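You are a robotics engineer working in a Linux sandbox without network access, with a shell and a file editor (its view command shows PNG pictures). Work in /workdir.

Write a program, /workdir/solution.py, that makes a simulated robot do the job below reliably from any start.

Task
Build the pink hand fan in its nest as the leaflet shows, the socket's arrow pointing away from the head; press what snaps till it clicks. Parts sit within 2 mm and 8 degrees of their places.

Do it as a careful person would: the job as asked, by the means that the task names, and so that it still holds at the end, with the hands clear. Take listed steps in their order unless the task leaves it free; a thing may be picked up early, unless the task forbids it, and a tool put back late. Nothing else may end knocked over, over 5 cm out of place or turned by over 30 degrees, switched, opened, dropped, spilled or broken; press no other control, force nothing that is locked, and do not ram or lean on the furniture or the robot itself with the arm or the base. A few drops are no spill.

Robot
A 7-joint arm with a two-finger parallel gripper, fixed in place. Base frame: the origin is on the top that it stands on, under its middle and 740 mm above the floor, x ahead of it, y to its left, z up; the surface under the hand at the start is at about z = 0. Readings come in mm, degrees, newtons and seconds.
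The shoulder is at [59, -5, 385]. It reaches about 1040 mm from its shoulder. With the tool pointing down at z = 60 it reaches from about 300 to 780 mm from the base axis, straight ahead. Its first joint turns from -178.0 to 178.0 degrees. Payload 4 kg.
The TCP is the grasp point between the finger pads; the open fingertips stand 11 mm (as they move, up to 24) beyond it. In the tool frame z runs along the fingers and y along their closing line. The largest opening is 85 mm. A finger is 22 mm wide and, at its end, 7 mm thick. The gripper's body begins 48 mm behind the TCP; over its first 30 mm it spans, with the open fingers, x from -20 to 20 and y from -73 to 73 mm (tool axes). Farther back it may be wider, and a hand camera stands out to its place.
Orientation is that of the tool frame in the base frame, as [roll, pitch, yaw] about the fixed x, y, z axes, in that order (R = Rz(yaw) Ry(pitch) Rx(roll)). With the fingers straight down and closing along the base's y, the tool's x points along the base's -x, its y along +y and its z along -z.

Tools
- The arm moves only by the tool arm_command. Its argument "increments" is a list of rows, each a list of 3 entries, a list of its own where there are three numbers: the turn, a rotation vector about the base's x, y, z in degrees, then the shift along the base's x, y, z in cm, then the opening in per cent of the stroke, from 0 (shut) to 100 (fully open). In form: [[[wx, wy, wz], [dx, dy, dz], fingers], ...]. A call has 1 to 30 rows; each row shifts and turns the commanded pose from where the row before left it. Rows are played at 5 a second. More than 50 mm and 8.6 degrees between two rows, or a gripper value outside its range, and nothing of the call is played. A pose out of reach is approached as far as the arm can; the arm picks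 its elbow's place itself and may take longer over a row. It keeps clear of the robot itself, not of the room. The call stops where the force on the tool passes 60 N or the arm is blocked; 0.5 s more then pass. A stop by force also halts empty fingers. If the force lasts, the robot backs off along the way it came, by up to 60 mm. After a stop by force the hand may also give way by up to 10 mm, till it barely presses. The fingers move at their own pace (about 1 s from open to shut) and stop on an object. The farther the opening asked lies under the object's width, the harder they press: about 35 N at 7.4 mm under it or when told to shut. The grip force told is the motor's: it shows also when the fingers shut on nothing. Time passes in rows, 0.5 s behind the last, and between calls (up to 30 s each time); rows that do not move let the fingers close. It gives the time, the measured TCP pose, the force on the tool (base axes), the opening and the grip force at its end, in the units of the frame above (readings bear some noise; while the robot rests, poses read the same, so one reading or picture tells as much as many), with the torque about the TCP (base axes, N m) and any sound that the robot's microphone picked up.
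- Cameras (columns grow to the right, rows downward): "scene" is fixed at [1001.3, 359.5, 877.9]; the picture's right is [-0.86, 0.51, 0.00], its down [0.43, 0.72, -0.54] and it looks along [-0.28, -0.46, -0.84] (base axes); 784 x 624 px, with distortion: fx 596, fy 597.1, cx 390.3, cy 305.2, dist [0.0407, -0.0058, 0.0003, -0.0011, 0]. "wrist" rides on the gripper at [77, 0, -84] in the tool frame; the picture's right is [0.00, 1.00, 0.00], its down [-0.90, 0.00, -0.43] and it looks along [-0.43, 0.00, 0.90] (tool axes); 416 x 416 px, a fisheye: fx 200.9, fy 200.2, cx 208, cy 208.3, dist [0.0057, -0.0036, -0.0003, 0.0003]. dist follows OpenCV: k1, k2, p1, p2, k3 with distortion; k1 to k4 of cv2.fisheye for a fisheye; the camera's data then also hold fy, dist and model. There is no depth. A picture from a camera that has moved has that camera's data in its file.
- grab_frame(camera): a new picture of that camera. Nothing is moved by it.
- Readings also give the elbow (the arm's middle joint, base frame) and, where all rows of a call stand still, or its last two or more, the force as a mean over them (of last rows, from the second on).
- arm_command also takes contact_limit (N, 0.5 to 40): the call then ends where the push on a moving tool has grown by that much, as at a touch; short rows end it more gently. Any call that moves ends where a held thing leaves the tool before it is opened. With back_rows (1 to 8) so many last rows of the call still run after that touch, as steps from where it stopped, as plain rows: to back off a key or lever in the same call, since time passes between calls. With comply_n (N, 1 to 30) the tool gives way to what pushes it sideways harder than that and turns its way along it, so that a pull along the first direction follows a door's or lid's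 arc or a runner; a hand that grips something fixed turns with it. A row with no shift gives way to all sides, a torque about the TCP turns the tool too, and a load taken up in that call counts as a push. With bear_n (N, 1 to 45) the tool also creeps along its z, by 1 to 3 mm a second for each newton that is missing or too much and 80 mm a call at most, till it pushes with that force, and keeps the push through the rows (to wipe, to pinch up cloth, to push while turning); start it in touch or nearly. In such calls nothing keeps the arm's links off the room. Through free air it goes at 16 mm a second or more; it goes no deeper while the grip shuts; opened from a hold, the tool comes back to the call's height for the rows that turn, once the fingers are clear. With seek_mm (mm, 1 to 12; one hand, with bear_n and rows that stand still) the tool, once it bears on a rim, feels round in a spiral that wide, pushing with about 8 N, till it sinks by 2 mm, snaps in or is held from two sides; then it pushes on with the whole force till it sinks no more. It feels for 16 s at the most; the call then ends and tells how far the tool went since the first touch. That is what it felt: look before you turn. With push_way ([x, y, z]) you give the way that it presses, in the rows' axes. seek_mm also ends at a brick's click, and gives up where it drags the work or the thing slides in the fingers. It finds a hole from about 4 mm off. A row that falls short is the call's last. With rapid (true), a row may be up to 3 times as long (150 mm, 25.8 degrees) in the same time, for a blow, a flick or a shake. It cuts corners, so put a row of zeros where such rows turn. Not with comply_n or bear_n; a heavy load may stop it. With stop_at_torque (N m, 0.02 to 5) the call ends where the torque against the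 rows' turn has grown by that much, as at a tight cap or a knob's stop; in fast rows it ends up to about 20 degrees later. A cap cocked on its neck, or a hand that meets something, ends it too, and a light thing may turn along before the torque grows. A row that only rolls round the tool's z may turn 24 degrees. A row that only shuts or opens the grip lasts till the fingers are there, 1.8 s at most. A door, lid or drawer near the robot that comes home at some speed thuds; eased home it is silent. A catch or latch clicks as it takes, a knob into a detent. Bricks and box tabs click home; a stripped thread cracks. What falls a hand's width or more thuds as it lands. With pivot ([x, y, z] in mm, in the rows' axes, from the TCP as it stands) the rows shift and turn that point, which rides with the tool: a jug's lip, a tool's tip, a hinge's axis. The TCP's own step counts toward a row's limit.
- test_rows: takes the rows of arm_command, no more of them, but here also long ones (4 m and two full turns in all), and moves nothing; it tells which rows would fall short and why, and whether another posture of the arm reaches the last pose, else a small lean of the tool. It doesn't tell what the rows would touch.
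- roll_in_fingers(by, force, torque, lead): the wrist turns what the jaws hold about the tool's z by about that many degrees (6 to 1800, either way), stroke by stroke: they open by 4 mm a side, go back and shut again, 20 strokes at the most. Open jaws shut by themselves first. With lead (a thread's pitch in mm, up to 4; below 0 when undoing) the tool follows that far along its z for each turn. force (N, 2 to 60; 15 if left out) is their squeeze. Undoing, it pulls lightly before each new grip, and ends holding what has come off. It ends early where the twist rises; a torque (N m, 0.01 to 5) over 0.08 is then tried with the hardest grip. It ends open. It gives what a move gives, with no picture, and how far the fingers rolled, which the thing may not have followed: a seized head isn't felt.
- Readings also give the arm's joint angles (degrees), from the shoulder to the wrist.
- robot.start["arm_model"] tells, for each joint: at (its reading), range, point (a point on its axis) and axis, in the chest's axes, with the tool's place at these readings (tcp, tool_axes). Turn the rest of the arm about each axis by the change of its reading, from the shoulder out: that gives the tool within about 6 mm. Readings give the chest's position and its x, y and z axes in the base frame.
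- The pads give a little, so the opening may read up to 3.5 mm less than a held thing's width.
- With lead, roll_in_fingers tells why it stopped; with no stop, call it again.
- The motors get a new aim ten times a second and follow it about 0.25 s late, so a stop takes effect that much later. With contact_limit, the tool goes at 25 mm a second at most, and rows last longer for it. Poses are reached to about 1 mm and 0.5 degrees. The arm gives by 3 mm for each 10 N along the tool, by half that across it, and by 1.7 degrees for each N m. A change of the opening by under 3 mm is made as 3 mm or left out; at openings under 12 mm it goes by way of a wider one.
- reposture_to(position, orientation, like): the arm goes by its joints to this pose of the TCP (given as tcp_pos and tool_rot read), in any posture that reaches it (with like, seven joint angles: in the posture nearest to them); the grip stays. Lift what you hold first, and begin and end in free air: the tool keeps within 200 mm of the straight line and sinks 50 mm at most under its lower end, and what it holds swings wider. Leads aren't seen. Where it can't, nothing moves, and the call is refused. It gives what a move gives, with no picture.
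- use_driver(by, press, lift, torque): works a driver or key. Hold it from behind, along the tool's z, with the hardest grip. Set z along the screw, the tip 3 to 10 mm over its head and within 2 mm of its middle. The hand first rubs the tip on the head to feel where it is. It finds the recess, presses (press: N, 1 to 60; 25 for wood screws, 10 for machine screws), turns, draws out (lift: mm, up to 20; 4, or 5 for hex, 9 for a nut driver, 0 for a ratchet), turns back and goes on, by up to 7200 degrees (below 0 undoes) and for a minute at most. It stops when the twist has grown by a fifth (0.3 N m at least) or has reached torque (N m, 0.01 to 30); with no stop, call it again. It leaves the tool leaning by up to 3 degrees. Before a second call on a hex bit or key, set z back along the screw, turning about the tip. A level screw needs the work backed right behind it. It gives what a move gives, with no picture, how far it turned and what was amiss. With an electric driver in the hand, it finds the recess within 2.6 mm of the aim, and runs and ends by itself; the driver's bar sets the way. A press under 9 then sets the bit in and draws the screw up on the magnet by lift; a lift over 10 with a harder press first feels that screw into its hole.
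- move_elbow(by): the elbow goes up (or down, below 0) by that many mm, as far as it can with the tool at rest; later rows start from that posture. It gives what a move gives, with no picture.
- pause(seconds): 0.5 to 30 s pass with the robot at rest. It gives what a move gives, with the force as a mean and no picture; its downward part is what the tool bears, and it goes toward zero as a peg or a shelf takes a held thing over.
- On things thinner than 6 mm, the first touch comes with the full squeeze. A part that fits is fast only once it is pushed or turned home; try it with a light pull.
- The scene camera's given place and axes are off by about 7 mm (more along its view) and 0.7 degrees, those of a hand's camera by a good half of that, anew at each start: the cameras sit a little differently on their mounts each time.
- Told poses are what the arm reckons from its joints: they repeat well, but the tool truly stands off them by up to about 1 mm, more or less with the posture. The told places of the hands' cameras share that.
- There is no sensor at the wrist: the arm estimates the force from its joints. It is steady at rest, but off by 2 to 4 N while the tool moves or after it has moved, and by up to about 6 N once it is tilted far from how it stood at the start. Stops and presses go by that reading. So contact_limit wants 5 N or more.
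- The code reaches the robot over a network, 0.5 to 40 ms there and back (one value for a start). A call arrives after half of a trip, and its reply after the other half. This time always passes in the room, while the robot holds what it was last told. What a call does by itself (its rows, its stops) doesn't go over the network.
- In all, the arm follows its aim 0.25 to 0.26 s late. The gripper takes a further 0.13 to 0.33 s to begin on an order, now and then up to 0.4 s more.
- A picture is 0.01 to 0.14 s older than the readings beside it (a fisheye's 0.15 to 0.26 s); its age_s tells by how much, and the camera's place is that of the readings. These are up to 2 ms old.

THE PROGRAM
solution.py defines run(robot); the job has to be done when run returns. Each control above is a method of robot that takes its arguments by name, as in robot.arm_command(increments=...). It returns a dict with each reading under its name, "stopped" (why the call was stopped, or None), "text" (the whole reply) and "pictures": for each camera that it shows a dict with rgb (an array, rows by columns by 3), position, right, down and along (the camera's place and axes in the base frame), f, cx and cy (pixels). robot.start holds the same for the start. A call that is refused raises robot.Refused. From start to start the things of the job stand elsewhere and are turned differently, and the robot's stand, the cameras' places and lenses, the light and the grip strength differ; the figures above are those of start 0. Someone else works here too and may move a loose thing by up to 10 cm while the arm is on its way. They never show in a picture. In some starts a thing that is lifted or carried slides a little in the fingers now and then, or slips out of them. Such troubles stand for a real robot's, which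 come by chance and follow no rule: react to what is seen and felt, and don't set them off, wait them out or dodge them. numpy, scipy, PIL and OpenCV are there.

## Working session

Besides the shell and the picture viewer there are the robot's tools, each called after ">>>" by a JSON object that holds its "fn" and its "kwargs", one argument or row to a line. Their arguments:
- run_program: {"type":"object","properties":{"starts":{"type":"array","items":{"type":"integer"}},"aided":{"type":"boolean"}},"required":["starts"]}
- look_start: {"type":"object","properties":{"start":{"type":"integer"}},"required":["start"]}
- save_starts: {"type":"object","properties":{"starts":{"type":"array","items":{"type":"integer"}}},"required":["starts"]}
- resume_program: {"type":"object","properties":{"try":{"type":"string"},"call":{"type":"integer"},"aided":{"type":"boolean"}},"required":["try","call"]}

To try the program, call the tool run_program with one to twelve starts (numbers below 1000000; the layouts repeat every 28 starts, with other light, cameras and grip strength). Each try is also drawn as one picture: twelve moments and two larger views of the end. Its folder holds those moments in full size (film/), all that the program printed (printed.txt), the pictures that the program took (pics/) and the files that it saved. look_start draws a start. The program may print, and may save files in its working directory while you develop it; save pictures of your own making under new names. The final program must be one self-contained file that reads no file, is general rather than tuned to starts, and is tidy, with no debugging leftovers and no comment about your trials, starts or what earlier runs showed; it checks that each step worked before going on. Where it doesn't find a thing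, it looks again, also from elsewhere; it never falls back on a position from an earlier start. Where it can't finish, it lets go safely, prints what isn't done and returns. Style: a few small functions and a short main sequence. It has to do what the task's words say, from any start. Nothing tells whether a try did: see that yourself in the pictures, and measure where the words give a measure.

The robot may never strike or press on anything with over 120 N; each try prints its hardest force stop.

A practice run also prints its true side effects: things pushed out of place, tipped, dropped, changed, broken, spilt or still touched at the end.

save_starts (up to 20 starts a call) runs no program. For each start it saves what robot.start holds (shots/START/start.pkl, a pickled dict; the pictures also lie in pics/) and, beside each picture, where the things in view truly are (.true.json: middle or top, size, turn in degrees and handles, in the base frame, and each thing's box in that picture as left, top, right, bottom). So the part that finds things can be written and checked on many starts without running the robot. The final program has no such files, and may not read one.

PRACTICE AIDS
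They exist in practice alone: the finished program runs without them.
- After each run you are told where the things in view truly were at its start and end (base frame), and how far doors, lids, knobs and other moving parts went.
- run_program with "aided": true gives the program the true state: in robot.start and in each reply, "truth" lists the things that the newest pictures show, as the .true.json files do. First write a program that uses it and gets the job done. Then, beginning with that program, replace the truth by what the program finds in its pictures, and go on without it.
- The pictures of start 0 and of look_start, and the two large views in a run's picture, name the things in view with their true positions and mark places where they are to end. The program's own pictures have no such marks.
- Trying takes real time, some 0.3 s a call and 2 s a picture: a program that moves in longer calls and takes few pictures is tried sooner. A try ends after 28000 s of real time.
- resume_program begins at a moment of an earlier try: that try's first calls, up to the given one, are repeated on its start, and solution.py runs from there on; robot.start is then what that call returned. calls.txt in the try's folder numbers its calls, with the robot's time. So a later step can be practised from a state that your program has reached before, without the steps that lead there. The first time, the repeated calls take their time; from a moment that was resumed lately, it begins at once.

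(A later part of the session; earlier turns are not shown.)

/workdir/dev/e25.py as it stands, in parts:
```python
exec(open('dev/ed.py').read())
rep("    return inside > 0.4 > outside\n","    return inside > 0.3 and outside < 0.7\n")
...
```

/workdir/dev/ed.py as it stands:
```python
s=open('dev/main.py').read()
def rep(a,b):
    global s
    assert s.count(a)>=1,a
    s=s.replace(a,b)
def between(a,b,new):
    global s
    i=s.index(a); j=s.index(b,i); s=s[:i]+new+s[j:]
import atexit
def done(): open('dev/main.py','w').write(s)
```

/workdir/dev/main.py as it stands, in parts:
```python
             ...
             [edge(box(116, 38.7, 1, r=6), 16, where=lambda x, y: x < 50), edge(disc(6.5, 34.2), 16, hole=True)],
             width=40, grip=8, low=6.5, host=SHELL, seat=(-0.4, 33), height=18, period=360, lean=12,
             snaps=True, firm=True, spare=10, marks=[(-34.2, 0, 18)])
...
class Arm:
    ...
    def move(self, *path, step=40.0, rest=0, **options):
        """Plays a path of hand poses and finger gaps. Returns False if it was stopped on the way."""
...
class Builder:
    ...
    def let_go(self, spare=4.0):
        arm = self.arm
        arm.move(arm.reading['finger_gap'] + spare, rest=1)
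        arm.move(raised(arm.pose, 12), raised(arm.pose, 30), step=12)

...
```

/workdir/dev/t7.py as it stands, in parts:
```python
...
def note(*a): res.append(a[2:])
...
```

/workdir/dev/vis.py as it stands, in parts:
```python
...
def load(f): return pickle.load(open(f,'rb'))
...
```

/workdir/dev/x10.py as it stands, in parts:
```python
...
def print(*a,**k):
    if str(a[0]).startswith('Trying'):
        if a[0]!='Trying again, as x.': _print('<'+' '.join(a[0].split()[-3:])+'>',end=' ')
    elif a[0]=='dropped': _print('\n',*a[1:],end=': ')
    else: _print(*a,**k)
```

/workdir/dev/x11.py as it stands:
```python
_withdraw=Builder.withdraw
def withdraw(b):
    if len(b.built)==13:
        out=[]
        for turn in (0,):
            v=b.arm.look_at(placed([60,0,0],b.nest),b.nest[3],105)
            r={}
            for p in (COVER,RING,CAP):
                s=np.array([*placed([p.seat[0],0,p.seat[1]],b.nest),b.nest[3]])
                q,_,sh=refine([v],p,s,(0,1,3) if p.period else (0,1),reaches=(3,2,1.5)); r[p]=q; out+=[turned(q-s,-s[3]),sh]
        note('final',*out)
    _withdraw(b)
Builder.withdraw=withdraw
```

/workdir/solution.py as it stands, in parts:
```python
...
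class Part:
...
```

```bash
cd /workdir && python3 - <<'E'
import glob,re,collections
R=collections.defaultdict(list)
for d in sorted(glob.glob('runs/0[2-5]*')):
    try: L=open(d+'/log.txt').read(); S=open(d+'/solution.py').read()
    except Exception: continue
    m=re.search(r"COVER = Part.*?seat=\(([-\d.]+)",S,re.S)
    t=re.search(r'touch handle cover \[(\S+) (\S+) (\S+)\]',L)
    s=re.search(r'sought handle cover \[(\S+) (\S+) (\S+)\]',L)
    f=re.search(r' final \[(\S+) (\S+)',L)
    y=re.search(r'calibrated \[\S+ \S+ \S+ (\S+)\]',L)
    if m and t: R[(d[5:8],m.group(1))].append(f"{float(y.group(1)):.0f}:{float(t.group(3)):.0f}"+(f"({s.group(1)},{s.group(2)})" if s else ''))
for k,v in R.items(): print(k,' '.join(v))
E
```

```text
('020', '0') 90:8(-0.56,0.49) 90:2 90:9(-2.14,-0.43) 90:2 90:1 135:2
('021', '0') 90:8(0.44,-0.28) 90:2 90:8(-0.30,1.79) 90:8(-0.03,-0.09) 90:2 180:2 90:2 90:7(-1.53,-1.08)
('027', '0') 90:2 90:8(-0.07,0.49)
('030', '-0.9') 90:7(0.28,-1.77) 90:8(1.55,-0.15) 90:2 90:6(0.55,-0.30) 90:2 90:2 90:2 90:2 90:2
('031', '-0.9') 90:6(0.64,1.02) 90:8(0.94,0.79) 90:8(0.95,1.30)
('033', '-0.9') 90:6(2.02,-1.19) 90:8(1.12,0.18) 90:7(1.78,-0.55) 90:7(1.37,1.29) 90:2 90:8(1.23,-0.43) 90:8(0.25,0.58) 180:2 90:4(1.67,0.60) 90:7(2.81,-0.91) 135:2
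('035', '-0.4') 90:1 90:3 90:6(1.06,0.72) 90:3 180:2 90:7(1.00,1.48) 90:1 90:1 90:7(1.55,-0.84) 135:7(1.42,-0.34) 90:1 90:7(0.86,1.12)
('036', '-0.4') 90:6(-0.58,1.07) 90:2 90:7(-0.13,1.46) 90:2 90:2 90:2 90:5(1.43,0.97) 90:2 90:2 90:2
('039', '-0.4') 90:7(0.88,1.12)
('040', '-0.4') 90:2 90:2 90:2 90:2 90:2 90:2 180:2 90:2 90:2 90:7(0.66,0.52)
('043', '-0.4') 90:2 90:2 90:2 90:2 90:2 135:2 90:6(1.64,0.91) 90:2 90:2 90:2
('044', '-0.4') 90:10(1.91,-0.66)
('048', '-0.4') 90:2 90:2 90:2
('050', '-0.4') 90:2 90:2 90:7(0.72,1.02) 90:2 90:2 90:6(1.82,0.84) 90:4(2.14,0.24) 90:8(-0.07,-0.32) 90:7(-0.08,1.59) 90:6(1.58,0.51)
('051', '-0.4') 90:7(0.74,0.37) 91:8(0.68,0.16) 90:2 90:5(1.11,0.58) 90:2 90:2 90:5(0.70,1.03) 90:6(0.05,-2.23) 180:2
```

```bash
cd /workdir && sed -i 's/seat=(-0.4, 33)/seat=(0, 33)/' dev/main.py && cat dev/main.py dev/dbg.py dev/x11.py > solution.py; cat dev/fin.py | head -30
```

```text
exec(open('dev/ds.py').read())
import collections
Z=dict(zip(STEPS,[31.6,36.6,35.6,40,39.8,47.2,35,40.5,48.6,62,65,63.3,42]))
T=collections.defaultdict(list)
for run in sorted(glob.glob(f'runs/{sys.argv[1]}*')):
    if not os.path.exists(run+'/log.pkl'): continue
    L=load(run+'/log.pkl'); t=things([l for l in L if l[0]=='arm_command'][-1][3])
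    if 'is built' not in open(run+'/printed.txt').read(): continue
    sh=t[NAMES[SHELL]]; ny=round(sh['yaw']/45)*45
    o=np.array(sh['centre'][:2]+[0],float)
    out=[]
    for p in STEPS:
        x=t.get(NAMES[p])
        if not x: continue
        d=turned(np.array(x['centre'])-o,-ny)-[p.seat[0]-10*(p is HOUSING),0,Z[p]]
        T[p.name].append([*d,wrap(x['yaw']-ny,180),x['tilt']])
for k,v in T.items():
    v=np.array(v); print(k.ljust(14),'mean',np.round(v.mean(0),1),'min',np.round(v.min(0),1),'max',np.round(v.max(0),1))
print('cell tilt',sorted(np.array(T['battery cell'])[:,4]))
```

>>> {"fn": "run_program", "kwargs": {
  "starts": [80,124,125,126,127,128,129,130,131,132,133,134]
}}

```text
start 80: the program ran to its end; ended at 448 s after 242 calls; force stops 0; side effects: none; picture: runs/053_start80/film.png
truly, at the start (base frame, mm): ribbed handle shell middle [679.0, -270.0, 11.0], turned 89.0 degrees; charging socket block middle [678.0, -380.0, 14.0], turned 89.0 degrees; fan battery cell middle [467.0, -100.0, 9.0], turned 89.0 degrees; switch board middle [611.0, -224.0, 10.0], turned 89.0 degrees; head housing middle [712.0, 226.0, 31.0], turned 90.0 degrees; small motor middle [728.0, 321.0, 19.0], turned 90.0 degrees; front grille middle [582.0, 215.0, 8.0], turned 90.0 degrees; cell clip middle [611.0, -294.0, 11.0], turned 89.0 degrees; button cap middle [610.0, -364.0, 10.0], turned 89.0 degrees; loose impeller middle [662.0, 308.0, 12.0], turned 90.0 degrees; display cap middle [647.0, 216.0, 8.0], turned 90.0 degrees; front ring middle [580.0, 305.0, 9.0], turned 90.0 degrees; handle cover middle [546.0, -293.0, 13.0], turned 89.0 degrees; boxed wrist strap middle [284.0, 296.0, 14.0], turned 90.0 degrees; boxed wrist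 strap middle [286.0, 347.0, 14.0], turned 89.0 degrees; boxed wrist strap middle [213.0, 296.0, 14.0], turned 90.0 degrees
truly, at the end (base frame, mm): ribbed handle shell middle [615.0, -63.0, 32.0], turned 90.0 degrees; head housing middle [615.0, 23.0, 35.0], turned 89.0 degrees; front grille middle [615.0, 33.0, 62.0], turned 89.0 degrees; button cap middle [614.0, -29.0, 47.0], turned 89.0 degrees; loose impeller middle [616.0, 33.0, 49.0], turned 90.0 degrees; display cap middle [615.0, 33.0, 65.0], turned 89.0 degrees; front ring middle [615.0, 33.0, 63.0], turned 90.0 degrees; handle cover middle [615.0, -63.0, 42.0], turned 89.0 degrees; handle parts tray middle [614.0, -294.0, 7.0], turned 89.0 degrees; hand fan leaflet middle [303.0, -99.0, 133.0], turned 98.0 degrees; head parts tray middle [647.0, 259.0, 7.0], turned 90.0 degrees
Trying again, as the front ring could not be gripped.
The fan is built.

start 124: the program ran to its end; ended at 457 s after 227 calls; force stops 0; side effects: none; picture: runs/053_start124/film.png
truly, at the start (base frame, mm): ribbed handle shell middle [738.0, -272.0, 11.0], turned 83.0 degrees; charging socket block middle [726.0, -381.0, 14.0], turned 83.0 degrees; fan battery cell middle [564.0, -44.0, 9.0], turned 73.0 degrees; switch board middle [676.0, -220.0, 10.0], turned 83.0 degrees; head housing middle [771.0, 242.0, 31.0], turned 99.0 degrees; small motor middle [770.0, 338.0, 19.0], turned 99.0 degrees; front grille middle [645.0, 208.0, 8.0], turned 99.0 degrees; cell clip middle [668.0, -289.0, 11.0], turned 83.0 degrees; button cap middle [660.0, -359.0, 10.0], turned 83.0 degrees; loose impeller middle [708.0, 314.0, 12.0], turned 99.0 degrees; display cap middle [708.0, 221.0, 8.0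], turned 99.0 degrees; front ring middle [627.0, 297.0, 9.0], turned 99.0 degrees; handle cover middle [603.0, -282.0, 13.0], turned 83.0 degrees; hand fan leaflet middle [414.0, -61.0, 133.0], turned 86.0 degrees; handle parts tray middle [671.0, -289.0, 7.0], turned 83.0 degrees
truly, at the end (base frame, mm): ribbed handle shell middle [715.0, -63.0, 32.0], turned 90.0 degrees; head housing middle [715.0, 24.0, 35.0], turned 91.0 degrees; front grille middle [715.0, 34.0, 62.0], turned 91.0 degrees; button cap middle [715.0, -28.0, 47.0], turned 90.0 degrees; loose impeller middle [714.0, 34.0, 49.0], turned 90.0 degrees; display cap middle [715.0, 34.0, 65.0], turned 91.0 degrees; front ring middle [715.0, 33.0, 63.0], turned 91.0 degrees; handle cover middle [715.0, -63.0, 42.0], turned 90.0 degrees; handle parts tray middle [671.0, -289.0, 7.0], turned 83.0 degrees; hand fan leaflet middle [414.0, -61.0, 133.0], turned 86.0 degrees; head parts tray middle [701.0, 263.0, 7.0], turned 99.0 degrees
The fan is built.

start 125: the program ran to its end; ended at 439 s after 227 calls; force stops 0; side effects: none; picture: runs/053_start125/film.png
truly, at the start (base frame, mm): ribbed handle shell middle [704.0, -220.0, 11.0], turned 92.0 degrees; charging socket block middle [708.0, -330.0, 14.0], turned 92.0 degrees; fan battery cell middle [562.0, -43.0, 12.0], turned 90.0 degrees; switch board middle [635.0, -178.0, 10.0], turned 92.0 degrees; head housing middle [706.0, 249.0, 31.0], turned 72.0 degrees; small motor middle [749.0, 334.0, 19.0], turned 72.0 degrees; front grille middle [578.0, 277.0, 8.0], turned 72.0 degrees; cell clip middle [637.0, -248.0, 11.0], turned 92.0 degrees; button cap middle [640.0, -318.0, 10.0], turned 92.0 degrees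; loose impeller middle [684.0, 342.0, 12.0], turned 72.0 degrees; display cap middle [641.0, 259.0, 8.0], turned 72.0 degrees; front ring middle [604.0, 364.0, 9.0], turned 72.0 degrees; handle cover middle [572.0, -250.0, 13.0], turned 92.0 degrees; hand fan leaflet middle [383.0, 14.0, 133.0], turned 89.0 degrees; head parts tray middle [654.0, 300.0, 7.0], turned 72.0 degrees; boxed wrist strap middle [334.0, 346.0, 14.0], turned 90.0 degrees
truly, at the end (base frame, mm): ribbed handle shell middle [664.0, -13.0, 32.0], turned 90.0 degrees; head housing middle [665.0, 74.0, 35.0], turned 89.0 degrees; front grille middle [665.0, 83.0, 62.0], turned 89.0 degrees; button cap middle [664.0, 21.0, 47.0], turned 90.0 degrees; loose impeller middle [665.0, 83.0, 49.0], turned 88.0 degrees; display cap middle [665.0, 83.0, 65.0], turned 89.0 degrees; front ring middle [665.0, 83.0, 63.0], turned 89.0 degrees; handle cover middle [664.0, -13.0, 42.0], turned 90.0 degrees; handle parts tray middle [640.0, -247.0, 7.0], turned 92.0 degrees; hand fan leaflet middle [383.0, 14.0, 133.0], turned 89.0 degrees; head parts tray middle [654.0, 300.0, 7.0], turned 72.0 degrees
The fan is built.

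start 126: the program ran to its end; ended at 486 s after 241 calls; force stops 0; side effects: none; picture: runs/053_start126/film.png
truly, at the start (base frame, mm): ribbed handle shell middle [732.0, -326.0, 11.0], turned 90.0 degrees; charging socket block middle [731.0, -436.0, 14.0], turned 90.0 degrees; fan battery cell middle [612.0, -139.0, 12.0], turned 90.0 degrees; switch board middle [664.0, -280.0, 10.0], turned 90.0 degrees; head housing middle [763.0, 157.0, 31.0], turned 76.0 degrees; small motor middle [801.0, 245.0, 19.0], turned 76.0 degrees; front grille middle [634.0, 177.0, 8.0], turned 76.0 degrees; cell clip middle [664.0, -350.0, 11.0], turned 90.0 degrees; button cap middle [663.0, -420.0, 10.0], turned 90.0 degrees; loose impeller middle [735.0, 249.0, 12.0], turned 76.0 degrees; display cap middle [698.0, 163.0, 8.0], turned 76.0 degrees; front ring middle [654.0, 265.0, 9.0], turned 76.0 degrees; handle cover middle [599.0, -350.0, 13.0], turned 90.0 degrees; hand fan leaflet middle [398.0, -176.0, 133.0], turned 85.0 degrees; handle parts tray middle [667.0, -350.0, 7.0], turned 90.0 degrees
truly, at the end (base frame, mm): ribbed handle shell middle [715.0, -113.0, 32.0], turned 90.0 degrees; head housing middle [715.0, -27.0, 35.0], turned 90.0 degrees; front grille middle [716.0, -18.0, 62.0], turned 90.0 degrees; button cap middle [716.0, -78.0, 47.0], turned 91.0 degrees; loose impeller middle [715.0, -17.0, 49.0], turned 90.0 degrees; display cap middle [716.0, -18.0, 65.0], turned 90.0 degrees; front ring middle [715.0, -17.0, 63.0], turned 91.0 degrees; handle cover middle [715.0, -113.0, 42.0], turned 90.0 degrees; handle parts tray middle [667.0, -350.0, 7.0], turned 90.0 degrees; hand fan leaflet middle [398.0, -176.0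, 133.0], turned 85.0 degrees; head parts tray middle [709.0, 205.0, 7.0], turned 76.0 degrees
The fan is built.

start 127: the program ran to its end; ended at 443 s after 227 calls; force stops 0; side effects: none; picture: runs/053_start127/film.png
truly, at the start (base frame, mm): ribbed handle shell middle [708.0, -319.0, 11.0], turned 86.0 degrees; charging socket block middle [701.0, -428.0, 14.0], turned 86.0 degrees; fan battery cell middle [520.0, -33.0, 9.0], turned 77.0 degrees; switch board middle [644.0, -269.0, 10.0], turned 86.0 degrees; head housing middle [772.0, 187.0, 31.0], turned 108.0 degrees; small motor middle [756.0, 281.0, 19.0], turned 108.0 degrees; front grille middle [653.0, 134.0, 8.0], turned 108.0 degrees; cell clip middle [639.0, -339.0, 11.0], turned 86.0 degrees; button cap middle [634.0, -409.0, 10.0], turned 86.0 degrees; loose impeller middle [699.0, 249.0, 12.0], turned 108.0 degrees; display cap middle [714.0, 156.0, 8.0], turned 108.0 degrees; front ring middle [621.0, 218.0, 9.0], turned 108.0 degrees; handle cover middle [574.0, -334.0, 13.0], turned 86.0 degrees; hand fan leaflet middle [376.0, -17.0, 133.0], turned 87.0 degrees; head parts tray middle [700.0, 197.0, 7.0], turned 108.0 degrees
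truly, at the end (base frame, mm): ribbed handle shell middle [666.0, -112.0, 32.0], turned 90.0 degrees; head housing middle [665.0, -26.0, 35.0], turned 90.0 degrees; front grille middle [666.0, -17.0, 62.0], turned 90.0 degrees; button cap middle [666.0, -78.0, 47.0], turned 91.0 degrees; loose impeller middle [665.0, -16.0, 49.0], turned 89.0 degrees; display cap middle [666.0, -17.0, 65.0], turned 89.0 degrees; front ring middle [665.0, -17.0, 63.0], turned 89.0 degrees; handle cover middle [666.0, -112.0, 42.0], turned 90.0 degrees; handle parts tray middle [642.0, -339.0, 7.0], turned 86.0 degrees; hand fan leaflet middle [376.0, -17.0, 133.0], turned 87.0 degrees; head parts tray middle [700.0, 197.0, 7.0], turned 108.0 degrees
The fan is built.

start 128: the program ran to its end; ended at 422 s after 227 calls; force stops 0; side effects: none; picture: runs/053_start128/film.png
truly, at the start (base frame, mm): ribbed handle shell middle [680.0, -223.0, 11.0], turned 90.0 degrees; charging socket block middle [680.0, -333.0, 14.0], turned 90.0 degrees; fan battery cell middle [585.0, 76.0, 9.0], turned 94.0 degrees; switch board middle [612.0, -178.0, 10.0], turned 90.0 degrees; head housing middle [775.0, 234.0, 31.0], turned 94.0 degrees; small motor middle [784.0, 329.0, 19.0], turned 94.0 degrees; front grille middle [646.0, 213.0, 8.0], turned 94.0 degrees; cell clip middle [612.0, -248.0, 11.0], turned 90.0 degrees; button cap middle [612.0, -318.0, 10.0], turned 90.0 degrees; loose impeller middle [720.0, 312.0, 12.0], turned 94.0 degrees; display cap middle [711.0, 219.0, 8.0], turned 94.0 degrees; front ring middle [637.0, 303.0, 9.0], turned 94.0 degrees; handle cover middle [547.0, -248.0, 13.0], turned 90.0 degrees; hand fan leaflet middle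 [371.0, 60.0, 133.0], turned 93.0 degrees; boxed wrist strap middle [334.0, 346.0, 14.0], turned 90.0 degrees; boxed wrist strap middle [336.0, 397.0, 14.0], turned 89.0 degrees
truly, at the end (base frame, mm): ribbed handle shell middle [665.0, -13.0, 32.0], turned 90.0 degrees; head housing middle [665.0, 74.0, 35.0], turned 89.0 degrees; front grille middle [666.0, 83.0, 62.0], turned 89.0 degrees; button cap middle [665.0, 21.0, 47.0], turned 90.0 degrees; loose impeller middle [665.0, 83.0, 49.0], turned 90.0 degrees; display cap middle [666.0, 83.0, 66.0], turned 90.0 degrees; front ring middle [665.0, 83.0, 63.0], turned 89.0 degrees; handle cover middle [665.0, -13.0, 42.0], turned 90.0 degrees; handle parts tray middle [615.0, -248.0, 7.0], turned 90.0 degrees; hand fan leaflet middle [371.0, 60.0, 133.0], turned 93.0 degrees; head parts tray middle [708.0, 262.0, 7.0], turned 94.0 degrees
The fan is built.

start 129: the program ran to its end; ended at 454 s after 239 calls; force stops 0; side effects: none; picture: runs/053_start129/film.png
truly, at the start (base frame, mm): ribbed handle shell middle [722.0, -367.0, 11.0], turned 88.0 degrees; charging socket block middle [718.0, -477.0, 14.0], turned 88.0 degrees; fan battery cell middle [578.0, -142.0, 9.0], turned 69.0 degrees; switch board middle [656.0, -319.0, 10.0], turned 88.0 degrees; head housing middle [762.0, 103.0, 31.0], turned 98.0 degrees; small motor middle [763.0, 198.0, 19.0], turned 98.0 degrees; front grille middle [635.0, 71.0, 8.0], turned 98.0 degrees; cell clip middle [653.0, -389.0, 11.0], turned 88.0 degrees; button cap middle [650.0, -459.0, 10.0], turned 88.0 degrees; loose impeller middle [700.0, 176.0, 12.0], turned 98.0 degrees; display cap middle [699.0, 83.0, 8.0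], turned 98.0 degrees; front ring middle [619.0, 160.0, 9.0], turned 98.0 degrees; handle cover middle [588.0, -386.0, 13.0], turned 88.0 degrees; hand fan leaflet middle [386.0, -88.0, 133.0], turned 87.0 degrees; head parts tray middle [693.0, 125.0, 7.0], turned 98.0 degrees; boxed wrist strap middle [384.0, 196.0, 14.0], turned 90.0 degrees
truly, at the end (base frame, mm): ribbed handle shell middle [715.0, -163.0, 32.0], turned 90.0 degrees; head housing middle [715.0, -76.0, 35.0], turned 89.0 degrees; front grille middle [716.0, -67.0, 62.0], turned 89.0 degrees; button cap middle [714.0, -129.0, 47.0], turned 90.0 degrees; loose impeller middle [715.0, -67.0, 49.0], turned 90.0 degrees; display cap middle [716.0, -67.0, 65.0], turned 89.0 degrees; front ring middle [715.0, -67.0, 63.0], turned 90.0 degrees; handle cover middle [715.0, -163.0, 42.0], turned 90.0 degrees; handle parts tray middle [656.0, -389.0, 7.0], turned 88.0 degrees; hand fan leaflet middle [386.0, -88.0, 133.0], turned 87.0 degrees; head parts tray middle [693.0, 125.0, 7.0], turned 98.0 degrees
The fan is built.

start 130: the program ran to its end; ended at 475 s after 246 calls; force stops 0; side effects: none; picture: runs/053_start130/film.png
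truly, at the start (base frame, mm): ribbed handle shell middle [699.0, -370.0, 11.0], turned 92.0 degrees; charging socket block middle [703.0, -480.0, 14.0], turned 92.0 degrees; fan battery cell middle [567.0, -101.0, 9.0], turned 102.0 degrees; switch board middle [630.0, -328.0, 10.0], turned 92.0 degrees; head housing middle [703.0, 95.0, 31.0], turned 60.0 degrees; small motor middle [763.0, 169.0, 19.0], turned 60.0 degrees; front grille middle [584.0, 148.0, 8.0], turned 60.0 degrees; cell clip middle [632.0, -398.0, 11.0], turned 92.0 degrees; button cap middle [634.0, -467.0, 10.0], turned 92.0 degrees; loose impeller middle [700.0, 191.0, 12.0], turned 60.0 degrees; display cap middle [642.0, 118.0, 8.0], turned 60.0 degrees; front ring middle [626.0, 228.0, 9.0], turned 60.0 degrees; handle cover middle [567.0, -399.0, 13.0], turned 92.0 degrees; hand fan leaflet middle [363.0, -93.0, 133.0], turned 95.0 degrees; handle parts tray middle [635.0, -397.0, 7.0], turned 92.0 degrees
truly, at the end (base frame, mm): ribbed handle shell middle [665.0, -163.0, 32.0], turned 90.0 degrees; head housing middle [665.0, -76.0, 35.0], turned 90.0 degrees; front grille middle [665.0, -66.0, 62.0], turned 91.0 degrees; button cap middle [665.0, -129.0, 47.0], turned 90.0 degrees; loose impeller middle [665.0, -66.0, 49.0], turned 90.0 degrees; display cap middle [665.0, -66.0, 65.0], turned 91.0 degrees; front ring middle [665.0, -66.0, 63.0], turned 90.0 degrees; handle cover middle [665.0, -163.0, 42.0], turned 91.0 degrees; handle parts tray middle [635.0, -397.0, 7.0], turned 92.0 degrees; hand fan leaflet middle [363.0, -93.0, 133.0], turned 95.0 degrees; head parts tray middle [663.0, 155.0, 7.0], turned 60.0 degrees
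The fan is built.

start 131: the program ran to its end; ended at 402 s after 215 calls; force stops 0; side effects: none; picture: runs/053_start131/film.png
truly, at the start (base frame, mm): ribbed handle shell middle [701.0, -218.0, 11.0], turned 89.0 degrees; charging socket block middle [699.0, -328.0, 14.0], turned 89.0 degrees; fan battery cell middle [547.0, 69.0, 9.0], turned 100.0 degrees; switch board middle [635.0, -172.0, 10.0], turned 89.0 degrees; head housing middle [721.0, 275.0, 31.0], turned 118.0 degrees; small motor middle [689.0, 366.0, 19.0], turned 118.0 degrees; front grille middle [612.0, 203.0, 8.0], turned 118.0 degrees; cell clip middle [633.0, -242.0, 11.0], turned 89.0 degrees; button cap middle [631.0, -312.0, 10.0], turned 89.0 degrees; loose impeller middle [638.0, 324.0, 12.0], turned 118.0 degrees; display cap middle [668.0, 235.0, 8.0], turned 118.0 degrees; front ring middle [567.0, 281.0, 9.0], turned 118.0 degrees; handle cover middle [568.0, -240.0, 13.0], turned 89.0 degrees; boxed wrist strap middle [334.0, 346.0, 14.0], turned 90.0 degrees; head parts tray middle [648.0, 273.0, 7.0], turned 118.0 degrees; boxed wrist strap middle [336.0, 397.0, 14.0], turned 89.0 degrees
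truly, at the end (base frame, mm): ribbed handle shell middle [665.0, -13.0, 32.0], turned 90.0 degrees; head housing middle [665.0, 74.0, 35.0], turned 90.0 degrees; front grille middle [666.0, 83.0, 62.0], turned 89.0 degrees; button cap middle [666.0, 21.0, 47.0], turned 90.0 degrees; loose impeller middle [665.0, 84.0, 49.0], turned 90.0 degrees; display cap middle [666.0, 83.0, 65.0], turned 89.0 degrees; front ring middle [665.0, 84.0, 63.0], turned 89.0 degrees; handle cover middle [665.0, -13.0, 42.0], turned 90.0 degrees; handle parts tray middle [636.0, -242.0, 7.0], turned 89.0 degrees; hand fan leaflet middle [367.0, -92.0, 133.0], turned 95.0 degrees; head parts tray middle [648.0, 273.0, 7.0], turned 118.0 degrees
The fan is built.

start 132: the program ran to its end; ended at 496 s after 245 calls; force stops 0; side effects: none; picture: runs/053_start132/film.png
truly, at the start (base frame, mm): ribbed handle shell middle [701.0, -218.0, 11.0], turned 87.0 degrees; charging socket block middle [696.0, -327.0, 14.0], turned 87.0 degrees; fan battery cell middle [541.0, 41.0, 9.0], turned 94.0 degrees; switch board middle [636.0, -169.0, 10.0], turned 87.0 degrees; head housing middle [757.0, 236.0, 31.0], turned 63.0 degrees; small motor middle [813.0, 314.0, 19.0], turned 63.0 degrees; front grille middle [635.0, 284.0, 8.0], turned 63.0 degrees; cell clip middle [632.0, -239.0, 11.0], turned 87.0 degrees; button cap middle [629.0, -309.0, 10.0], turned 87.0 degrees; loose impeller middle [749.0, 332.0, 12.0], turned 63.0 degrees; display cap middle [694.0, 257.0, 8.0], turned 63.0 degrees; front ring middle [673.0, 366.0, 9.0], turned 63.0 degrees; handle cover middle [567.0, -236.0, 13.0], turned 87.0 degrees; hand fan leaflet middle [337.0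, -45.0, 133.0], turned 91.0 degrees; handle parts tray middle [635.0, -239.0, 7.0], turned 87.0 degrees
truly, at the end (base frame, mm): ribbed handle shell middle [665.0, -13.0, 32.0], turned 90.0 degrees; head housing middle [665.0, 73.0, 35.0], turned 90.0 degrees; front grille middle [666.0, 82.0, 62.0], turned 90.0 degrees; button cap middle [665.0, 21.0, 47.0], turned 90.0 degrees; loose impeller middle [665.0, 83.0, 49.0], turned 90.0 degrees; display cap middle [666.0, 82.0, 65.0], turned 90.0 degrees; front ring middle [665.0, 83.0, 63.0], turned 90.0 degrees; handle cover middle [665.0, -13.0, 42.0], turned 90.0 degrees; handle parts tray middle [635.0, -239.0, 7.0], turned 87.0 degrees; hand fan leaflet middle [337.0, -45.0, 133.0], turned 91.0 degrees; head parts tray middle [713.0, 295.0, 7.0], turned 63.0 degrees
Trying again, as the cell clip could not be gripped.
The fan is built.

start 133: the program ran to its end; ended at 489 s after 256 calls; force stops 0; side effects: none; picture: runs/053_start133/film.png
truly, at the start (base frame, mm): ribbed handle shell middle [683.0, -271.0, 11.0], turned 91.0 degrees; charging socket block middle [685.0, -381.0, 14.0], turned 91.0 degrees; fan battery cell middle [560.0, -12.0, 9.0], turned 72.0 degrees; switch board middle [614.0, -228.0, 10.0], turned 91.0 degrees; head housing middle [676.0, 192.0, 31.0], turned 99.0 degrees; small motor middle [676.0, 288.0, 19.0], turned 99.0 degrees; front grille middle [550.0, 160.0, 8.0], turned 99.0 degrees; cell clip middle [616.0, -298.0, 11.0], turned 91.0 degrees; button cap middle [617.0, -368.0, 10.0], turned 91.0 degrees; loose impeller middle [614.0, 265.0, 12.0], turned 99.0 degrees; display cap middle [613.0, 172.0, 8.0], turned 99.0 degrees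; front ring middle [533.0, 249.0, 9.0], turned 99.0 degrees; handle cover middle [551.0, -299.0, 13.0], turned 91.0 degrees; hand fan leaflet middle [368.0, -164.0, 133.0], turned 85.0 degrees; handle parts tray middle [619.0, -297.0, 7.0], turned 91.0 degrees
truly, at the end (base frame, mm): ribbed handle shell middle [665.0, -63.0, 32.0], turned 90.0 degrees; charging socket block middle [665.0, -116.0, 37.0], turned 90.0 degrees; fan battery cell middle [666.0, -77.0, 36.0], turned 90.0 degrees; switch board middle [666.0, -29.0, 40.0], turned 90.0 degrees; head housing middle [665.0, 23.0, 35.0], turned 91.0 degrees; small motor middle [664.0, 33.0, 41.0], turned 96.0 degrees; front grille middle [550.0, 160.0, 8.0], turned 99.0 degrees; cell clip middle [665.0, -77.0, 40.0], turned 90.0 degrees; button cap middle [666.0, -29.0, 47.0], turned 90.0 degrees; loose impeller middle [614.0, 265.0, 12.0], turned 99.0 degrees; display cap middle [613.0, 172.0, 8.0], turned 99.0 degrees; front ring middle [533.0, 249.0, 9.0], turned 99.0 degrees; handle cover middle [551.0, -299.0, 13.0], turned 91.0 degrees; hand fan leaflet middle [366.0, -163.0, 133.0], turned 85.0 degrees; head parts tray middle [607.0, 215.0, 7.0], turned 99.0 degrees; handle parts tray middle [619.0, -297.0, 7.0], turned 91.0 degrees
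Trying again, as the head housing stuck above its seat.
Trying again, as the motor was not in its place.
Trying again, as the motor could not be gripped.
Trying again, as the motor could not be gripped.
Not done, as the motor was not found. Still to fit: motor, impeller, front grille, display cap, front ring, handle cover

start 134: the program ran to its end; ended at 395 s after 204 calls; force stops 0; side effects: none; picture: runs/053_start134/film.png
truly, at the start (base frame, mm): ribbed handle shell middle [628.0, -324.0, 11.0], turned 85.0 degrees; charging socket block middle [617.0, -433.0, 14.0], turned 85.0 degrees; fan battery cell middle [517.0, -23.0, 9.0], turned 79.0 degrees; switch board middle [564.0, -273.0, 10.0], turned 85.0 degrees; head housing middle [663.0, 156.0, 31.0], turned 63.0 degrees; small motor middle [719.0, 233.0, 19.0], turned 63.0 degrees; front grille middle [541.0, 204.0, 8.0], turned 63.0 degrees; cell clip middle [558.0, -342.0, 11.0], turned 85.0 degrees; button cap middle [551.0, -412.0, 10.0], turned 85.0 degrees; loose impeller middle [655.0, 252.0, 12.0], turned 63.0 degrees; display cap middle [600.0, 176.0, 8.0], turned 63.0 degrees; front ring middle [579.0, 285.0, 9.0], turned 63.0 degrees; handle cover middle [493.0, -336.0, 13.0], turned 85.0 degrees; hand fan leaflet middle [288.0, -92.0, 133.0], turned 93.0 degrees; handle parts tray middle [561.0, -343.0, 7.0], turned 85.0 degrees
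truly, at the end (base frame, mm): ribbed handle shell middle [615.0, -113.0, 32.0], turned 90.0 degrees; head housing middle [615.0, -26.0, 35.0], turned 91.0 degrees; front grille middle [615.0, -17.0, 62.0], turned 91.0 degrees; button cap middle [616.0, -78.0, 47.0], turned 89.0 degrees; loose impeller middle [614.0, -16.0, 49.0], turned 91.0 degrees; display cap middle [615.0, -17.0, 65.0], turned 91.0 degrees; front ring middle [615.0, -16.0, 63.0], turned 91.0 degrees; handle cover middle [615.0, -113.0, 42.0], turned 90.0 degrees; handle parts tray middle [561.0, -343.0, 7.0], turned 85.0 degrees; hand fan leaflet middle [288.0, -92.0, 133.0], turned 93.0 degrees; head parts tray middle [620.0, 214.0, 7.0], turned 63.0 degrees
The fan is built.
```

```bash
cd /workdir && grep -vE 'candidate' runs/053_start133/log.txt | sed -n '/fit head housing/,$p' | head -50; python3 dev/summ.py 053 5 | grep -v 'STOP stopped in row 3'; grep -h 'pressed motor' runs/0[45]*/log.txt | awk '{printf "%s ",$NF}'
```

```text
 114 fit head housing 0.90 [674.5 201.3 4.00 99.20]
 117 grasp head housing [-0.25 0.09 0.03] 56.00 [0.40 -0.60 2.50]
 119 carried head housing None 55.60
 120 touch head housing [-0.50 -0.58 6.70]
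 121 odd sought head housing [3.40 1.62 3.80]
 121 odd put back head housing
 123 carried head housing None 55.20
 128 fit head housing 0.89 [675.3 200.5 4.00 88.22]
 131 grasp head housing [0.50 0.05 -0.07] 56.00 [0.50 0.30 2.70]
 133 carried head housing None 56.00
 134 touch head housing [0.80 -1.35 8.00]
 135 STOP stopped in row 3: it sank and bears again, or is held from two sides; the commanded pose is now the measured one
 135 odd sought head housing [-0.90 -0.45 0.40]
 140 pressed head housing 0.11
 143 check head housing [-0.95 0.01 0.00 0.00] 0.93
 145 fit motor 0.91 [676.4 287.6 4.00 88.22]
 148 grasp motor [-0.18 -0.17 -0.28] 15.50 [0.90 0.40 2.00]
 150 carried motor None 15.50
 151 touch motor [0.02 0.14 0.00]
 156 pressed motor -9.42
 157 odd take out motor -9.42
 159 fit motor 0.00 [641.6 272.9 0.00 0.00]
 167 fit motor 0.41 [665.9 -31.16 0.00 88.22]
 169 fit motor 0.18 [626.5 72.93 0.00 88.22]
 177 fit motor 0.17 [475.5 30.97 0.00 88.22]
 179 fit motor 0.39 [667.0 -30.19 0.00 88.22]
 181 odd narrow motor [1.80 0.99 23.42]
 183 odd grasp motor [-0.60 -0.61 23.92] 21.60
 186 fit motor 0.33 [665.6 -28.50 0.00 88.22]
 188 fit motor 0.00 [641.6 272.9 0.00 0.00]
 202 fit motor 0.20 [475.8 31.69 0.00 88.22]
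 204 fit motor 0.35 [667.8 -30.45 0.00 88.22]
 206 fit motor 0.16 [626.8 72.25 0.00 88.22]
 214 fit motor 0.37 [665.9 -29.27 0.00 88.22]
 214 odd strays motor [665.9 -29.27 0.00 88.22 15.40 15.40]
 216 odd narrow motor [0.92 0.77 23.12]
 218 odd grasp motor [0.32 -0.13 24.02] 21.10
 221 fit motor 0.36 [666.2 -28.85 0.00 88.22]
 221 odd strays motor
 229 fit motor 0.38 [666.0 -31.15 0.00 88.22]
 229 odd strays motor
 231 fit motor 0.23 [627.9 70.73 0.00 88.22]
 231 odd strays motor
 239 fit motor 0.19 [475.3 30.83 0.00 88.22]
 239 odd strays motor
 241 fit motor 0.23 [626.8 70.83 0.00 88.22]
 241 odd strays motor
 243 fit motor 0.19 [703.3 72.26 0.00 88.22]
 243 odd strays motor
 251 fit motor 0.34 [666.5 -30.11 0.00 88.22]
== runs/053_start124 grasps 15 cpu 25 The fan is built.
   120 touch head housing [-0.74 0.16 7.60]
   121 odd sought head housing [-0.34 0.06 -0.20]
   221 touch handle cover [0.60 -0.19 3.10]
== runs/053_start125 grasps 15 cpu 27 The fan is built.
   33 pressed handle shell 1.32
   221 touch handle cover [-0.32 -1.10 7.50]
   222 odd sought handle cover [-0.02 0.80 0.60]
== runs/053_start126 grasps 16 cpu 27 The fan is built.
   71 touch battery cell [-0.29 0.06 10.20]
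   72 odd sought battery cell [0.12 -1.74 -1.60]
   134 touch head housing [-0.14 -0.82 6.50]
   135 odd sought head housing [-0.34 0.38 -1.40]
== runs/053_start127 grasps 15 cpu 26 The fan is built.
   120 touch head housing [-0.02 -0.29 2.40]
   121 odd sought head housing [1.49 0.80 1.30]
== runs/053_start128 grasps 15 cpu 26 The fan is built.

== runs/053_start129 grasps 16 cpu 24 The fan is built.

== runs/053_start130 grasps 16 cpu 27 The fan is built.
   104 fit button cap 0.00 [738.3 171.3 0.00 0.00]
== runs/053_start131 grasps 14 cpu 26 The fan is built.

== runs/053_start132 grasps 17 cpu 29 Trying again, as the cell clip could not be gripped.
The fan is built.
   29 odd sought handle shell [0.14 0.55 -0.20]
   71 odd grasp cell clip [0.17 0.02 0.05] 0.00
   74 fit cell clip 0.00 [647.6 -203.9 0.00 140.0]
   76 fit cell clip 0.00 [636.6 -205.2 0.00 20.00]
   238 touch handle cover [-0.09 -0.75 8.40]
== runs/053_start133 grasps 12 cpu 43 Trying again, as the head housing stuck above its seat.
Trying again, 
   120 touch head housing [-0.50 -0.58 6.70]
   121 odd sought head housing [3.40 1.62 3.80]
   121 odd put back head housing
   134 touch head housing [0.80 -1.35 8.00]
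== runs/053_start134 grasps 13 cpu 28 The fan is built.
   109 touch head housing [-0.66 -1.19 7.60]
   110 odd sought head housing [-1.76 0.71 -0.10]
   198 touch handle cover [0.11 -1.09 6.70]
== runs/053_start80 grasps 17 cpu 29 Trying again, as the front ring could not be gripped.
The fan is built
   200 odd grasp front ring [-0.08 -0.16 0.14] 0.00
   203 fit front ring 0.00 [607.3 268.4 0.00 0.00]
   205 fit front ring 0.00 [607.9 268.8 0.00 0.00]
-0.02 -0.22 -0.02 -0.02 -0.22 -0.22 -0.12 -0.12 0.28 -0.12 -0.02 -0.02 0.08 -0.12 0.08 -0.12 0.08 -0.12 -0.12 0.18 -0.12 0.08 -0.02 -0.22 -0.22 -0.52 0.08 -0.12 -0.12 -0.02 0.18 -0.12 -0.12 0.08 -0.22 -0.12 -19.12 -0.02 -0.12 -0.12 0.28 -0.32 -0.12 -0.32 0.08 -0.22 -0.22 -0.42 -0.12 0.08 -0.12 0.18 0.08 -0.02 0.08 -0.12 -0.02 -0.22 -0.12 -0.52 -0.12 -0.32 -0.12 -0.02 -0.12 -0.12 -0.02 -0.02 -9.42 0.08 -0.02 
```

```bash
cd /workdir && python3 - <<'E'
import pickle
for run,a,b in (('053_start133',151,157),('053_start132',130,160)):
    L=pickle.load(open(f'runs/{run}/log.pkl','rb'))
    n=[e[1] for e in L if e[0]=='note' and e[2][:2]==['pressed','motor']][0]
    for e in L:
        if e[0]=='arm_command' and n-5<=e[1]<=n+1:
            r=e[3]; print(e[1],len(e[2]['increments']),e[2].get('contact_limit'),r['tcp_pos'],r['tool_rot'],r['finger_gap'],r['grasp_force'],r['ft_force'],(r['stopped'] or '')[:70])
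E
grep -l 'pressed motor -19' runs/0[45]*/log.txt
```

```text
151 11 7 [665.0, 31.8, 69.0] [-179.9, -0.2, 90.0] 15.5 36.4 [0.3, 0.7, 2.3] 
152 2 None [665.0, 32.0, 69.1] [-179.9, -0.2, 90.1] 15.5 0.8 [0.4, 0.6, 2.5] 
153 3 None [665.4, 31.0, 99.3] [-180.0, -0.2, 90.0] 15.5 0.1 [1.9, 0.9, 0.1] 
154 6 None [665.0, 31.9, 93.9] [-180.0, -0.2, 90.0] 15.5 34.2 [1.6, -0.1, 1.1] 
155 7 7 [663.8, 31.6, 70.7] [-180.0, -0.2, 90.0] 15.5 34.6 [1.0, -0.3, 1.0] 
156 5 10 [664.1, 31.9, 69.1] [-179.9, -0.2, 90.0] 15.5 33.8 [0.9, -0.3, 1.7] stopped in row 5: the force on the tool changed by as much as was aske
157 1 None [663.8, 31.7, 88.8] [-179.9, -0.2, 90.0] 15.5 34.5 [1.9, 0.2, 1.5] 
154 11 7 [665.7, 83.5, 70.6] [179.9, -0.1, 90.2] 16.1 40.6 [0.2, -0.3, 2.8] 
155 2 None [665.7, 83.5, 70.7] [179.9, -0.1, 90.2] 17.1 0.0 [0.3, -0.4, 3.0] 
156 3 None [665.7, 83.2, 100.5] [179.9, -0.1, 90.2] 17.1 0.1 [0.5, 1.3, -2.5] 
157 6 None [665.4, 82.5, 93.9] [179.9, -0.1, 90.2] 0.0 29.1 [-1.9, 0.3, 1.6] 
158 7 7 [666.4, 82.8, 78.5] [179.9, -0.1, 90.2] 0.0 28.8 [-0.2, 0.0, 2.3] stopped in row 7: the force on the tool changed by as much as was aske
159 5 10 [666.9, 82.7, 78.5] [179.9, -0.2, 90.2] 0.0 29.0 [-0.7, 0.6, 1.5] stopped in row 5: the force on the tool changed by as much as was aske
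160 1 None [665.9, 83.3, 97.3] [-179.9, -0.1, 90.2] 0.0 29.0 [-0.4, -0.4, 0.4] 
runs/049_start2/log.txt
```

```bash
cd /workdir && python3 - <<'E'
import pickle,glob,collections
out=collections.defaultdict(list)
for f in sorted(glob.glob('runs/0[45]*/log.pkl')):
    L=pickle.load(open(f,'rb'))
    R={e[1]:e for e in L if e[0]=='arm_command'}
    for e in L:
        if e[0]=='note' and e[2][0]=='touch':
            n=e[1]
            for k in range(n+1,n+4):
                if k in R and R[k][2]['increments'][0][2]>0:
                    if k-1 in R and k+1 in R:
                        g0=R[k-1][3]['finger_gap']; o=R[k][2]['increments'][0][2]*.85
                        out[e[2][1]].append((round(g0,1),round(o,1),R[k][3]['finger_gap'],R[k+1][3]['finger_gap'],f[5:-8]))
                    break
print(sorted(collections.Counter(x[:4] for x in out['motor']).items()))
for p,v in out.items(): print(p,min(round(x[3]-x[0],1) for x in v),max(round(x[3]-x[0],1) for x in v),min(round(x[3]-x[1],1) for x in v))
E
```

```text
[((15.5, 17.2, 15.2, 18.0), 1), ((15.5, 17.2, 15.5, 15.5), 1), ((15.5, 17.2, 17.5, 17.5), 2), ((15.5, 17.2, 17.6, 17.6), 2), ((15.6, 17.3, 17.6, 17.6), 5), ((15.6, 17.3, 17.7, 17.7), 4), ((15.7, 17.4, 16.0, 16.0), 1), ((15.7, 17.4, 17.6, 17.6), 2), ((15.8, 17.5, 17.5, 17.5), 1), ((15.8, 17.5, 17.6, 17.6), 1), ((15.9, 17.6, 15.9, 15.9), 1), ((15.9, 17.6, 17.2, 17.2), 2), ((15.9, 17.6, 17.6, 17.6), 4), ((15.9, 17.6, 17.8, 17.8), 4), ((16.0, 17.7, 17.1, 17.1), 1), ((16.0, 17.7, 17.2, 17.2), 1), ((16.0, 17.7, 17.2, 17.6), 1), ((16.0, 17.7, 17.3, 17.3), 2), ((16.0, 17.7, 17.5, 17.5), 6), ((16.0, 17.7, 17.6, 17.6), 16), ((16.0, 17.7, 17.7, 17.7), 4), ((16.1, 17.8, 17.1, 17.1), 2), ((16.1, 17.8, 17.2, 17.2), 1), ((16.1, 17.8, 17.5, 17.5), 1), ((16.1, 17.8, 17.6, 17.6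), 2), ((16.1, 17.8, 17.7, 17.7), 2)]
handle shell 3.4 10.1 -0.6
socket block 3.4 4.3 -0.6
battery cell 3.5 4.4 -0.5
cell clip 3.8 4.2 -0.2
switch board 3.4 4.2 -0.6
button cap 3.5 4.2 -0.5
head housing 3.7 10.1 -0.3
motor 0.0 2.5 -1.7
impeller 2.3 5.2 -1.7
front grille 3.4 4.6 -0.6
display cap 3.5 4.7 -0.5
front ring 3.5 10.6 -0.5
handle cover 3.4 10.1 -0.6
```

```bash
cd /workdir && for d in runs/0*; do f=$d/solution.py; [ -f $f ] && echo "$(basename $d | cut -c1-3) $(python3 - "$f" <<'E'
import re,sys
s=open(sys.argv[1]).read(); m=re.search(r"MOTOR = Part.*?(?=\nIMPELLER)",s,re.S)
print(re.findall(r'(?:spare|slide|grip)=[\d.]+',m.group(0)) if m else '')
E
)"; done | uniq -f1; grep -n 'spare' dev/e*.py | grep -v e25 | cut -c1-220 | head
```

```text
004 
016 ['grip=18', 'slide=1.7']
031 ['grip=14.5', 'slide=5.3', 'spare=1.7']
032 ['grip=3', 'grip=14.5', 'slide=5.3', 'spare=1.7']
037 ['grip=14.5', 'slide=5.3', 'spare=1.7']
dev/e6.py:183:            self.fetch(part, pose, self.free_place(part, pose[3]), room=part.spare + 2, deeper=max(proud, 0))
dev/e8.py:29:rep('''            self.fetch(part, pose, self.free_place(part, pose[3]), room=part.spare + 2, deeper=max(proud, 0))
dev/e8.py:31:            self.fetch(part, pose, place, room=part.spare + 2, deeper=max(proud, 0))
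```

```bash
cd /workdir && cat > dev/e26.py <<'E'
exec(open('dev/ed.py').read())
rep('''        arm = self.arm
        arm.move(arm.reading['finger_gap'] + spare, rest=1)
''','''        arm, held = self.arm, self.arm.reading['finger_gap']
        arm.move(held + spare, rest=2)
        if arm.reading['finger_gap'] < held + 0.8:   # the gripper may leave out a small step
            note('odd open', held, arm.reading['finger_gap'])
            arm.move(held + spare + 2.5, rest=3)
''')
done()
E
python3 dev/e26.py; grep -h -B3 -A8 'odd sought battery' runs/053_start126/log.txt | cut -c1-110; grep -E 'button' runs/053_start130/log.txt | grep -v candid;  grep -h ' final ' runs/053*/log.txt; grep -h 'touch head housing' runs/0[45]*/log.txt | sed 's/.*\[//; s/\].*//' | awk '{printf "%.0f ",$3}'; echo; grep -h 'sought head housing' runs/0[345]*/log.txt | sed 's/.*\[//; s/\].*//' | awk '{printf "(%s,%s,%s) ",$1,$2,$3}'
```

```text
  68 ends battery cell 1.00 0.00
  70 carried battery cell None 17.90
  71 touch battery cell [-0.29 0.06 10.20]
  72 odd sought battery cell [0.12 -1.74 -1.60]
  78 pressed battery cell -0.02
  81 fit cell clip 0.66 [663.5 -350.5 4.00 90.46]
  84 grasp cell clip [0.18 -0.38 0.15] 24.10 [-1.60 0.70 -0.50]
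  86 carried cell clip None 24.10
  87 touch cell clip [0.25 -0.04 1.80]
  88 HEARD : snap
  88 push cell clip [0.35 0.16 -1.70] True
  92 fit switch board 0.67 [664.1 -280.8 4.00 89.02]
 104 fit button cap 0.00 [738.3 171.3 0.00 0.00]
 112 fit button cap 0.82 [634.4 -466.9 4.00 92.39]
 117 grasp button cap [0.36 0.26 -0.37] 12.00 [-0.60 2.40 -1.10]
 119 carried button cap None 12.00
 124 fit button cap 0.92 [581.0 -131.6 0.00 92.39]
 127 grasp button cap [0.18 -0.31 -0.42] 11.50 [-0.80 0.30 0.10]
 129 carried button cap None 11.50
 130 touch button cap [-0.25 -0.62 0.10]
 226 final [0.27 -0.25 0.00 -0.15] 0.78 [0.23 0.48 0.00 0.00] 0.92 [1.04 0.03 0.00 0.00] 0.74
 226 final [-0.99 0.52 0.00 -0.03] 0.88 [0.31 0.37 0.00 0.00] 0.78 [0.18 0.59 0.00 0.00] 0.62
 240 final [-0.92 -0.70 0.00 -0.09] 0.85 [-0.31 -0.43 0.00 0.00] 0.86 [-0.57 -1.23 0.00 0.00] 0.72
 226 final [-0.29 -0.53 0.00 0.00] 0.79 [-0.15 -0.23 0.00 0.00] 0.91 [-1.74 -0.89 0.00 0.00] 0.66
 226 final [-1.25 -0.69 0.00 0.24] 0.87 [0.08 -0.55 0.00 0.00] 0.82 [0.38 -1.05 0.00 0.00] 0.70
 238 final [-0.80 0.23 0.00 0.07] 0.79 [0.11 -0.59 0.00 0.00] 0.82 [0.32 -0.82 0.00 0.00] 0.60
 245 final [-1.74 -0.24 0.00 0.40] 0.84 [0.70 0.15 0.00 0.00] 0.94 [1.16 0.26 0.00 0.00] 0.76
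 214 final [-1.55 -0.68 0.00 -0.25] 0.88 [0.23 -0.64 0.00 0.00] 0.64 [-0.38 -1.02 0.00 0.00] 0.66
 244 final [-1.12 0.45 0.00 -0.40] 0.89 [-0.64 0.12 0.00 0.00] 0.75 [-0.90 -0.34 0.00 0.00] 0.64
 203 final [-0.41 -0.56 0.00 0.40] 0.90 [0.55 0.46 0.00 0.00] 0.89 [-0.14 0.45 0.00 0.00] 0.70
 241 final [-0.55 0.28 0.00 -0.63] 0.77 [-0.57 -0.46 0.00 0.00] 0.87 [0.27 0.15 0.00 0.00] 0.68
6 7 -0 0 -0 3 0 -0 8 8 7 8 10 7 -0 8 0 8 7 -0 8 0 7 0 7 8 7 8 0 8 0 7 8 7 7 7 0 8 7 8 0 7 0 8 0 8 0 7 8 8 8 8 8 8 0 8 0 8 0 8 -0 6 7 0 7 7 8 8 -0 8 0 9 8 -0 8 8 8 8 8 0 8 -0 8 -0 7 0 7 0 0 0 0 8 0 0 7 0 0 7 0 8 -0 6 8 0 -0 8 0 0 8 -0 -0 0 7 -0 -0 0 0 -0 8 0 8 7 -0 -0 0 -0 0 -0 7 -0 0 0 0 0 7 8 -0 0 7 -0 8 -0 6 2 0 0 0 -0 0 7 8 8 -0 
(3.02,2.44,4.30) (0.06,-0.23,-0.30) (-0.73,-1.01,0.00) (-0.02,-1.21,0.00) (0.81,-1.10,0.00) (-1.02,-1.00,-0.70) (6.66,0.09,1.40) (-0.70,-1.03,0.40) (0.20,0.82,6.00) (-1.89,0.21,0.10) (-0.79,-1.47,1.68) (0.24,-0.66,-0.22) (-0.22,-2.30,4.18) (-0.62,0.42,-0.10) (1.12,0.42,3.20) (1.43,-1.61,0.10) (0.67,0.99,2.00) (0.61,-1.25,-0.20) (0.13,0.69,0.30) (-0.13,-1.10,-0.20) (-0.97,0.58,-0.10) (3.63,5.04,3.60) (6.13,2.22,0.90) (0.33,-2.45,5.20) (4.73,2.84,1.90) (3.73,-4.16,1.30) (5.33,-2.58,1.60) (0.13,-0.42,4.90) (0.03,-0.57,5.10) (-1.77,0.54,-0.10) (2.73,-3.10,2.50) (4.13,3.75,1.70) (3.92,5.54,1.90) (2.34,-0.70,4.70) (-0.96,0.45,0.20) (0.83,2.80,0.30) (-0.36,-3.55,1.10) (4.72,6.39,2.00) (-0.46,-1.93,5.80) (-0.17,0.89,0.10) (0.14,0.01,5.90) (4.72,5.12,1.80) (5.47,3.67,2.30) (5.06,0.38,2.60) (2.16,2.57,5.20) (0.36,1.06,-0.50) (6.77,4.49,1.80) (0.56,0.33,-0.30) (-1.13,8.17,3.80) (-1.34,-1.33,-0.10) (7.46,1.26,2.20) (7.16,1.11,1.60) (4.67,4.45,2.00) (4.90,3.07,1.50) (4.60,-0.87,1.20) (0.80,-4.46,1.40) (-0.90,0.06,-0.80) (-1.50,-4.13,1.00) (-0.60,5.40,4.50) (0.60,-0.76,5.40) (3.80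,5.00,3.70) (-1.40,1.58,0.90) (4.75,4.49,2.40) (5.15,2.20,2.70) (0.55,0.28,-0.10) (-0.85,1.05,0.30) (-0.85,-0.83,-0.10) (6.55,-0.04,1.70) (7.45,1.96,2.50) (3.55,3.79,5.10) (1.05,6.37,1.70) (-1.74,-0.30,-0.30) (-0.76,0.55,-0.20) (-0.85,-0.16,-0.10) (6.24,1.23,0.50) (-0.41,0.56,-1.70) (-0.35,-1.39,4.70) (-1.45,-0.03,0.00) (0.18,-0.92,-0.20) (-1.01,0.27,0.00) (2.50,-0.84,-0.30) (-1.16,0.67,0.10) (-1.32,0.59,-0.10) (4.63,4.68,1.50) (0.64,0.90,6.00) (1.32,-4.61,0.90) (-1.58,0.64,-0.30) (1.43,-1.68,4.10) (-0.34,0.06,-0.20) (-0.34,0.38,-1.40) (1.49,0.80,1.30) (3.40,1.62,3.80) (-0.90,-0.45,0.40) (-1.76,0.71,-0.10) 
```

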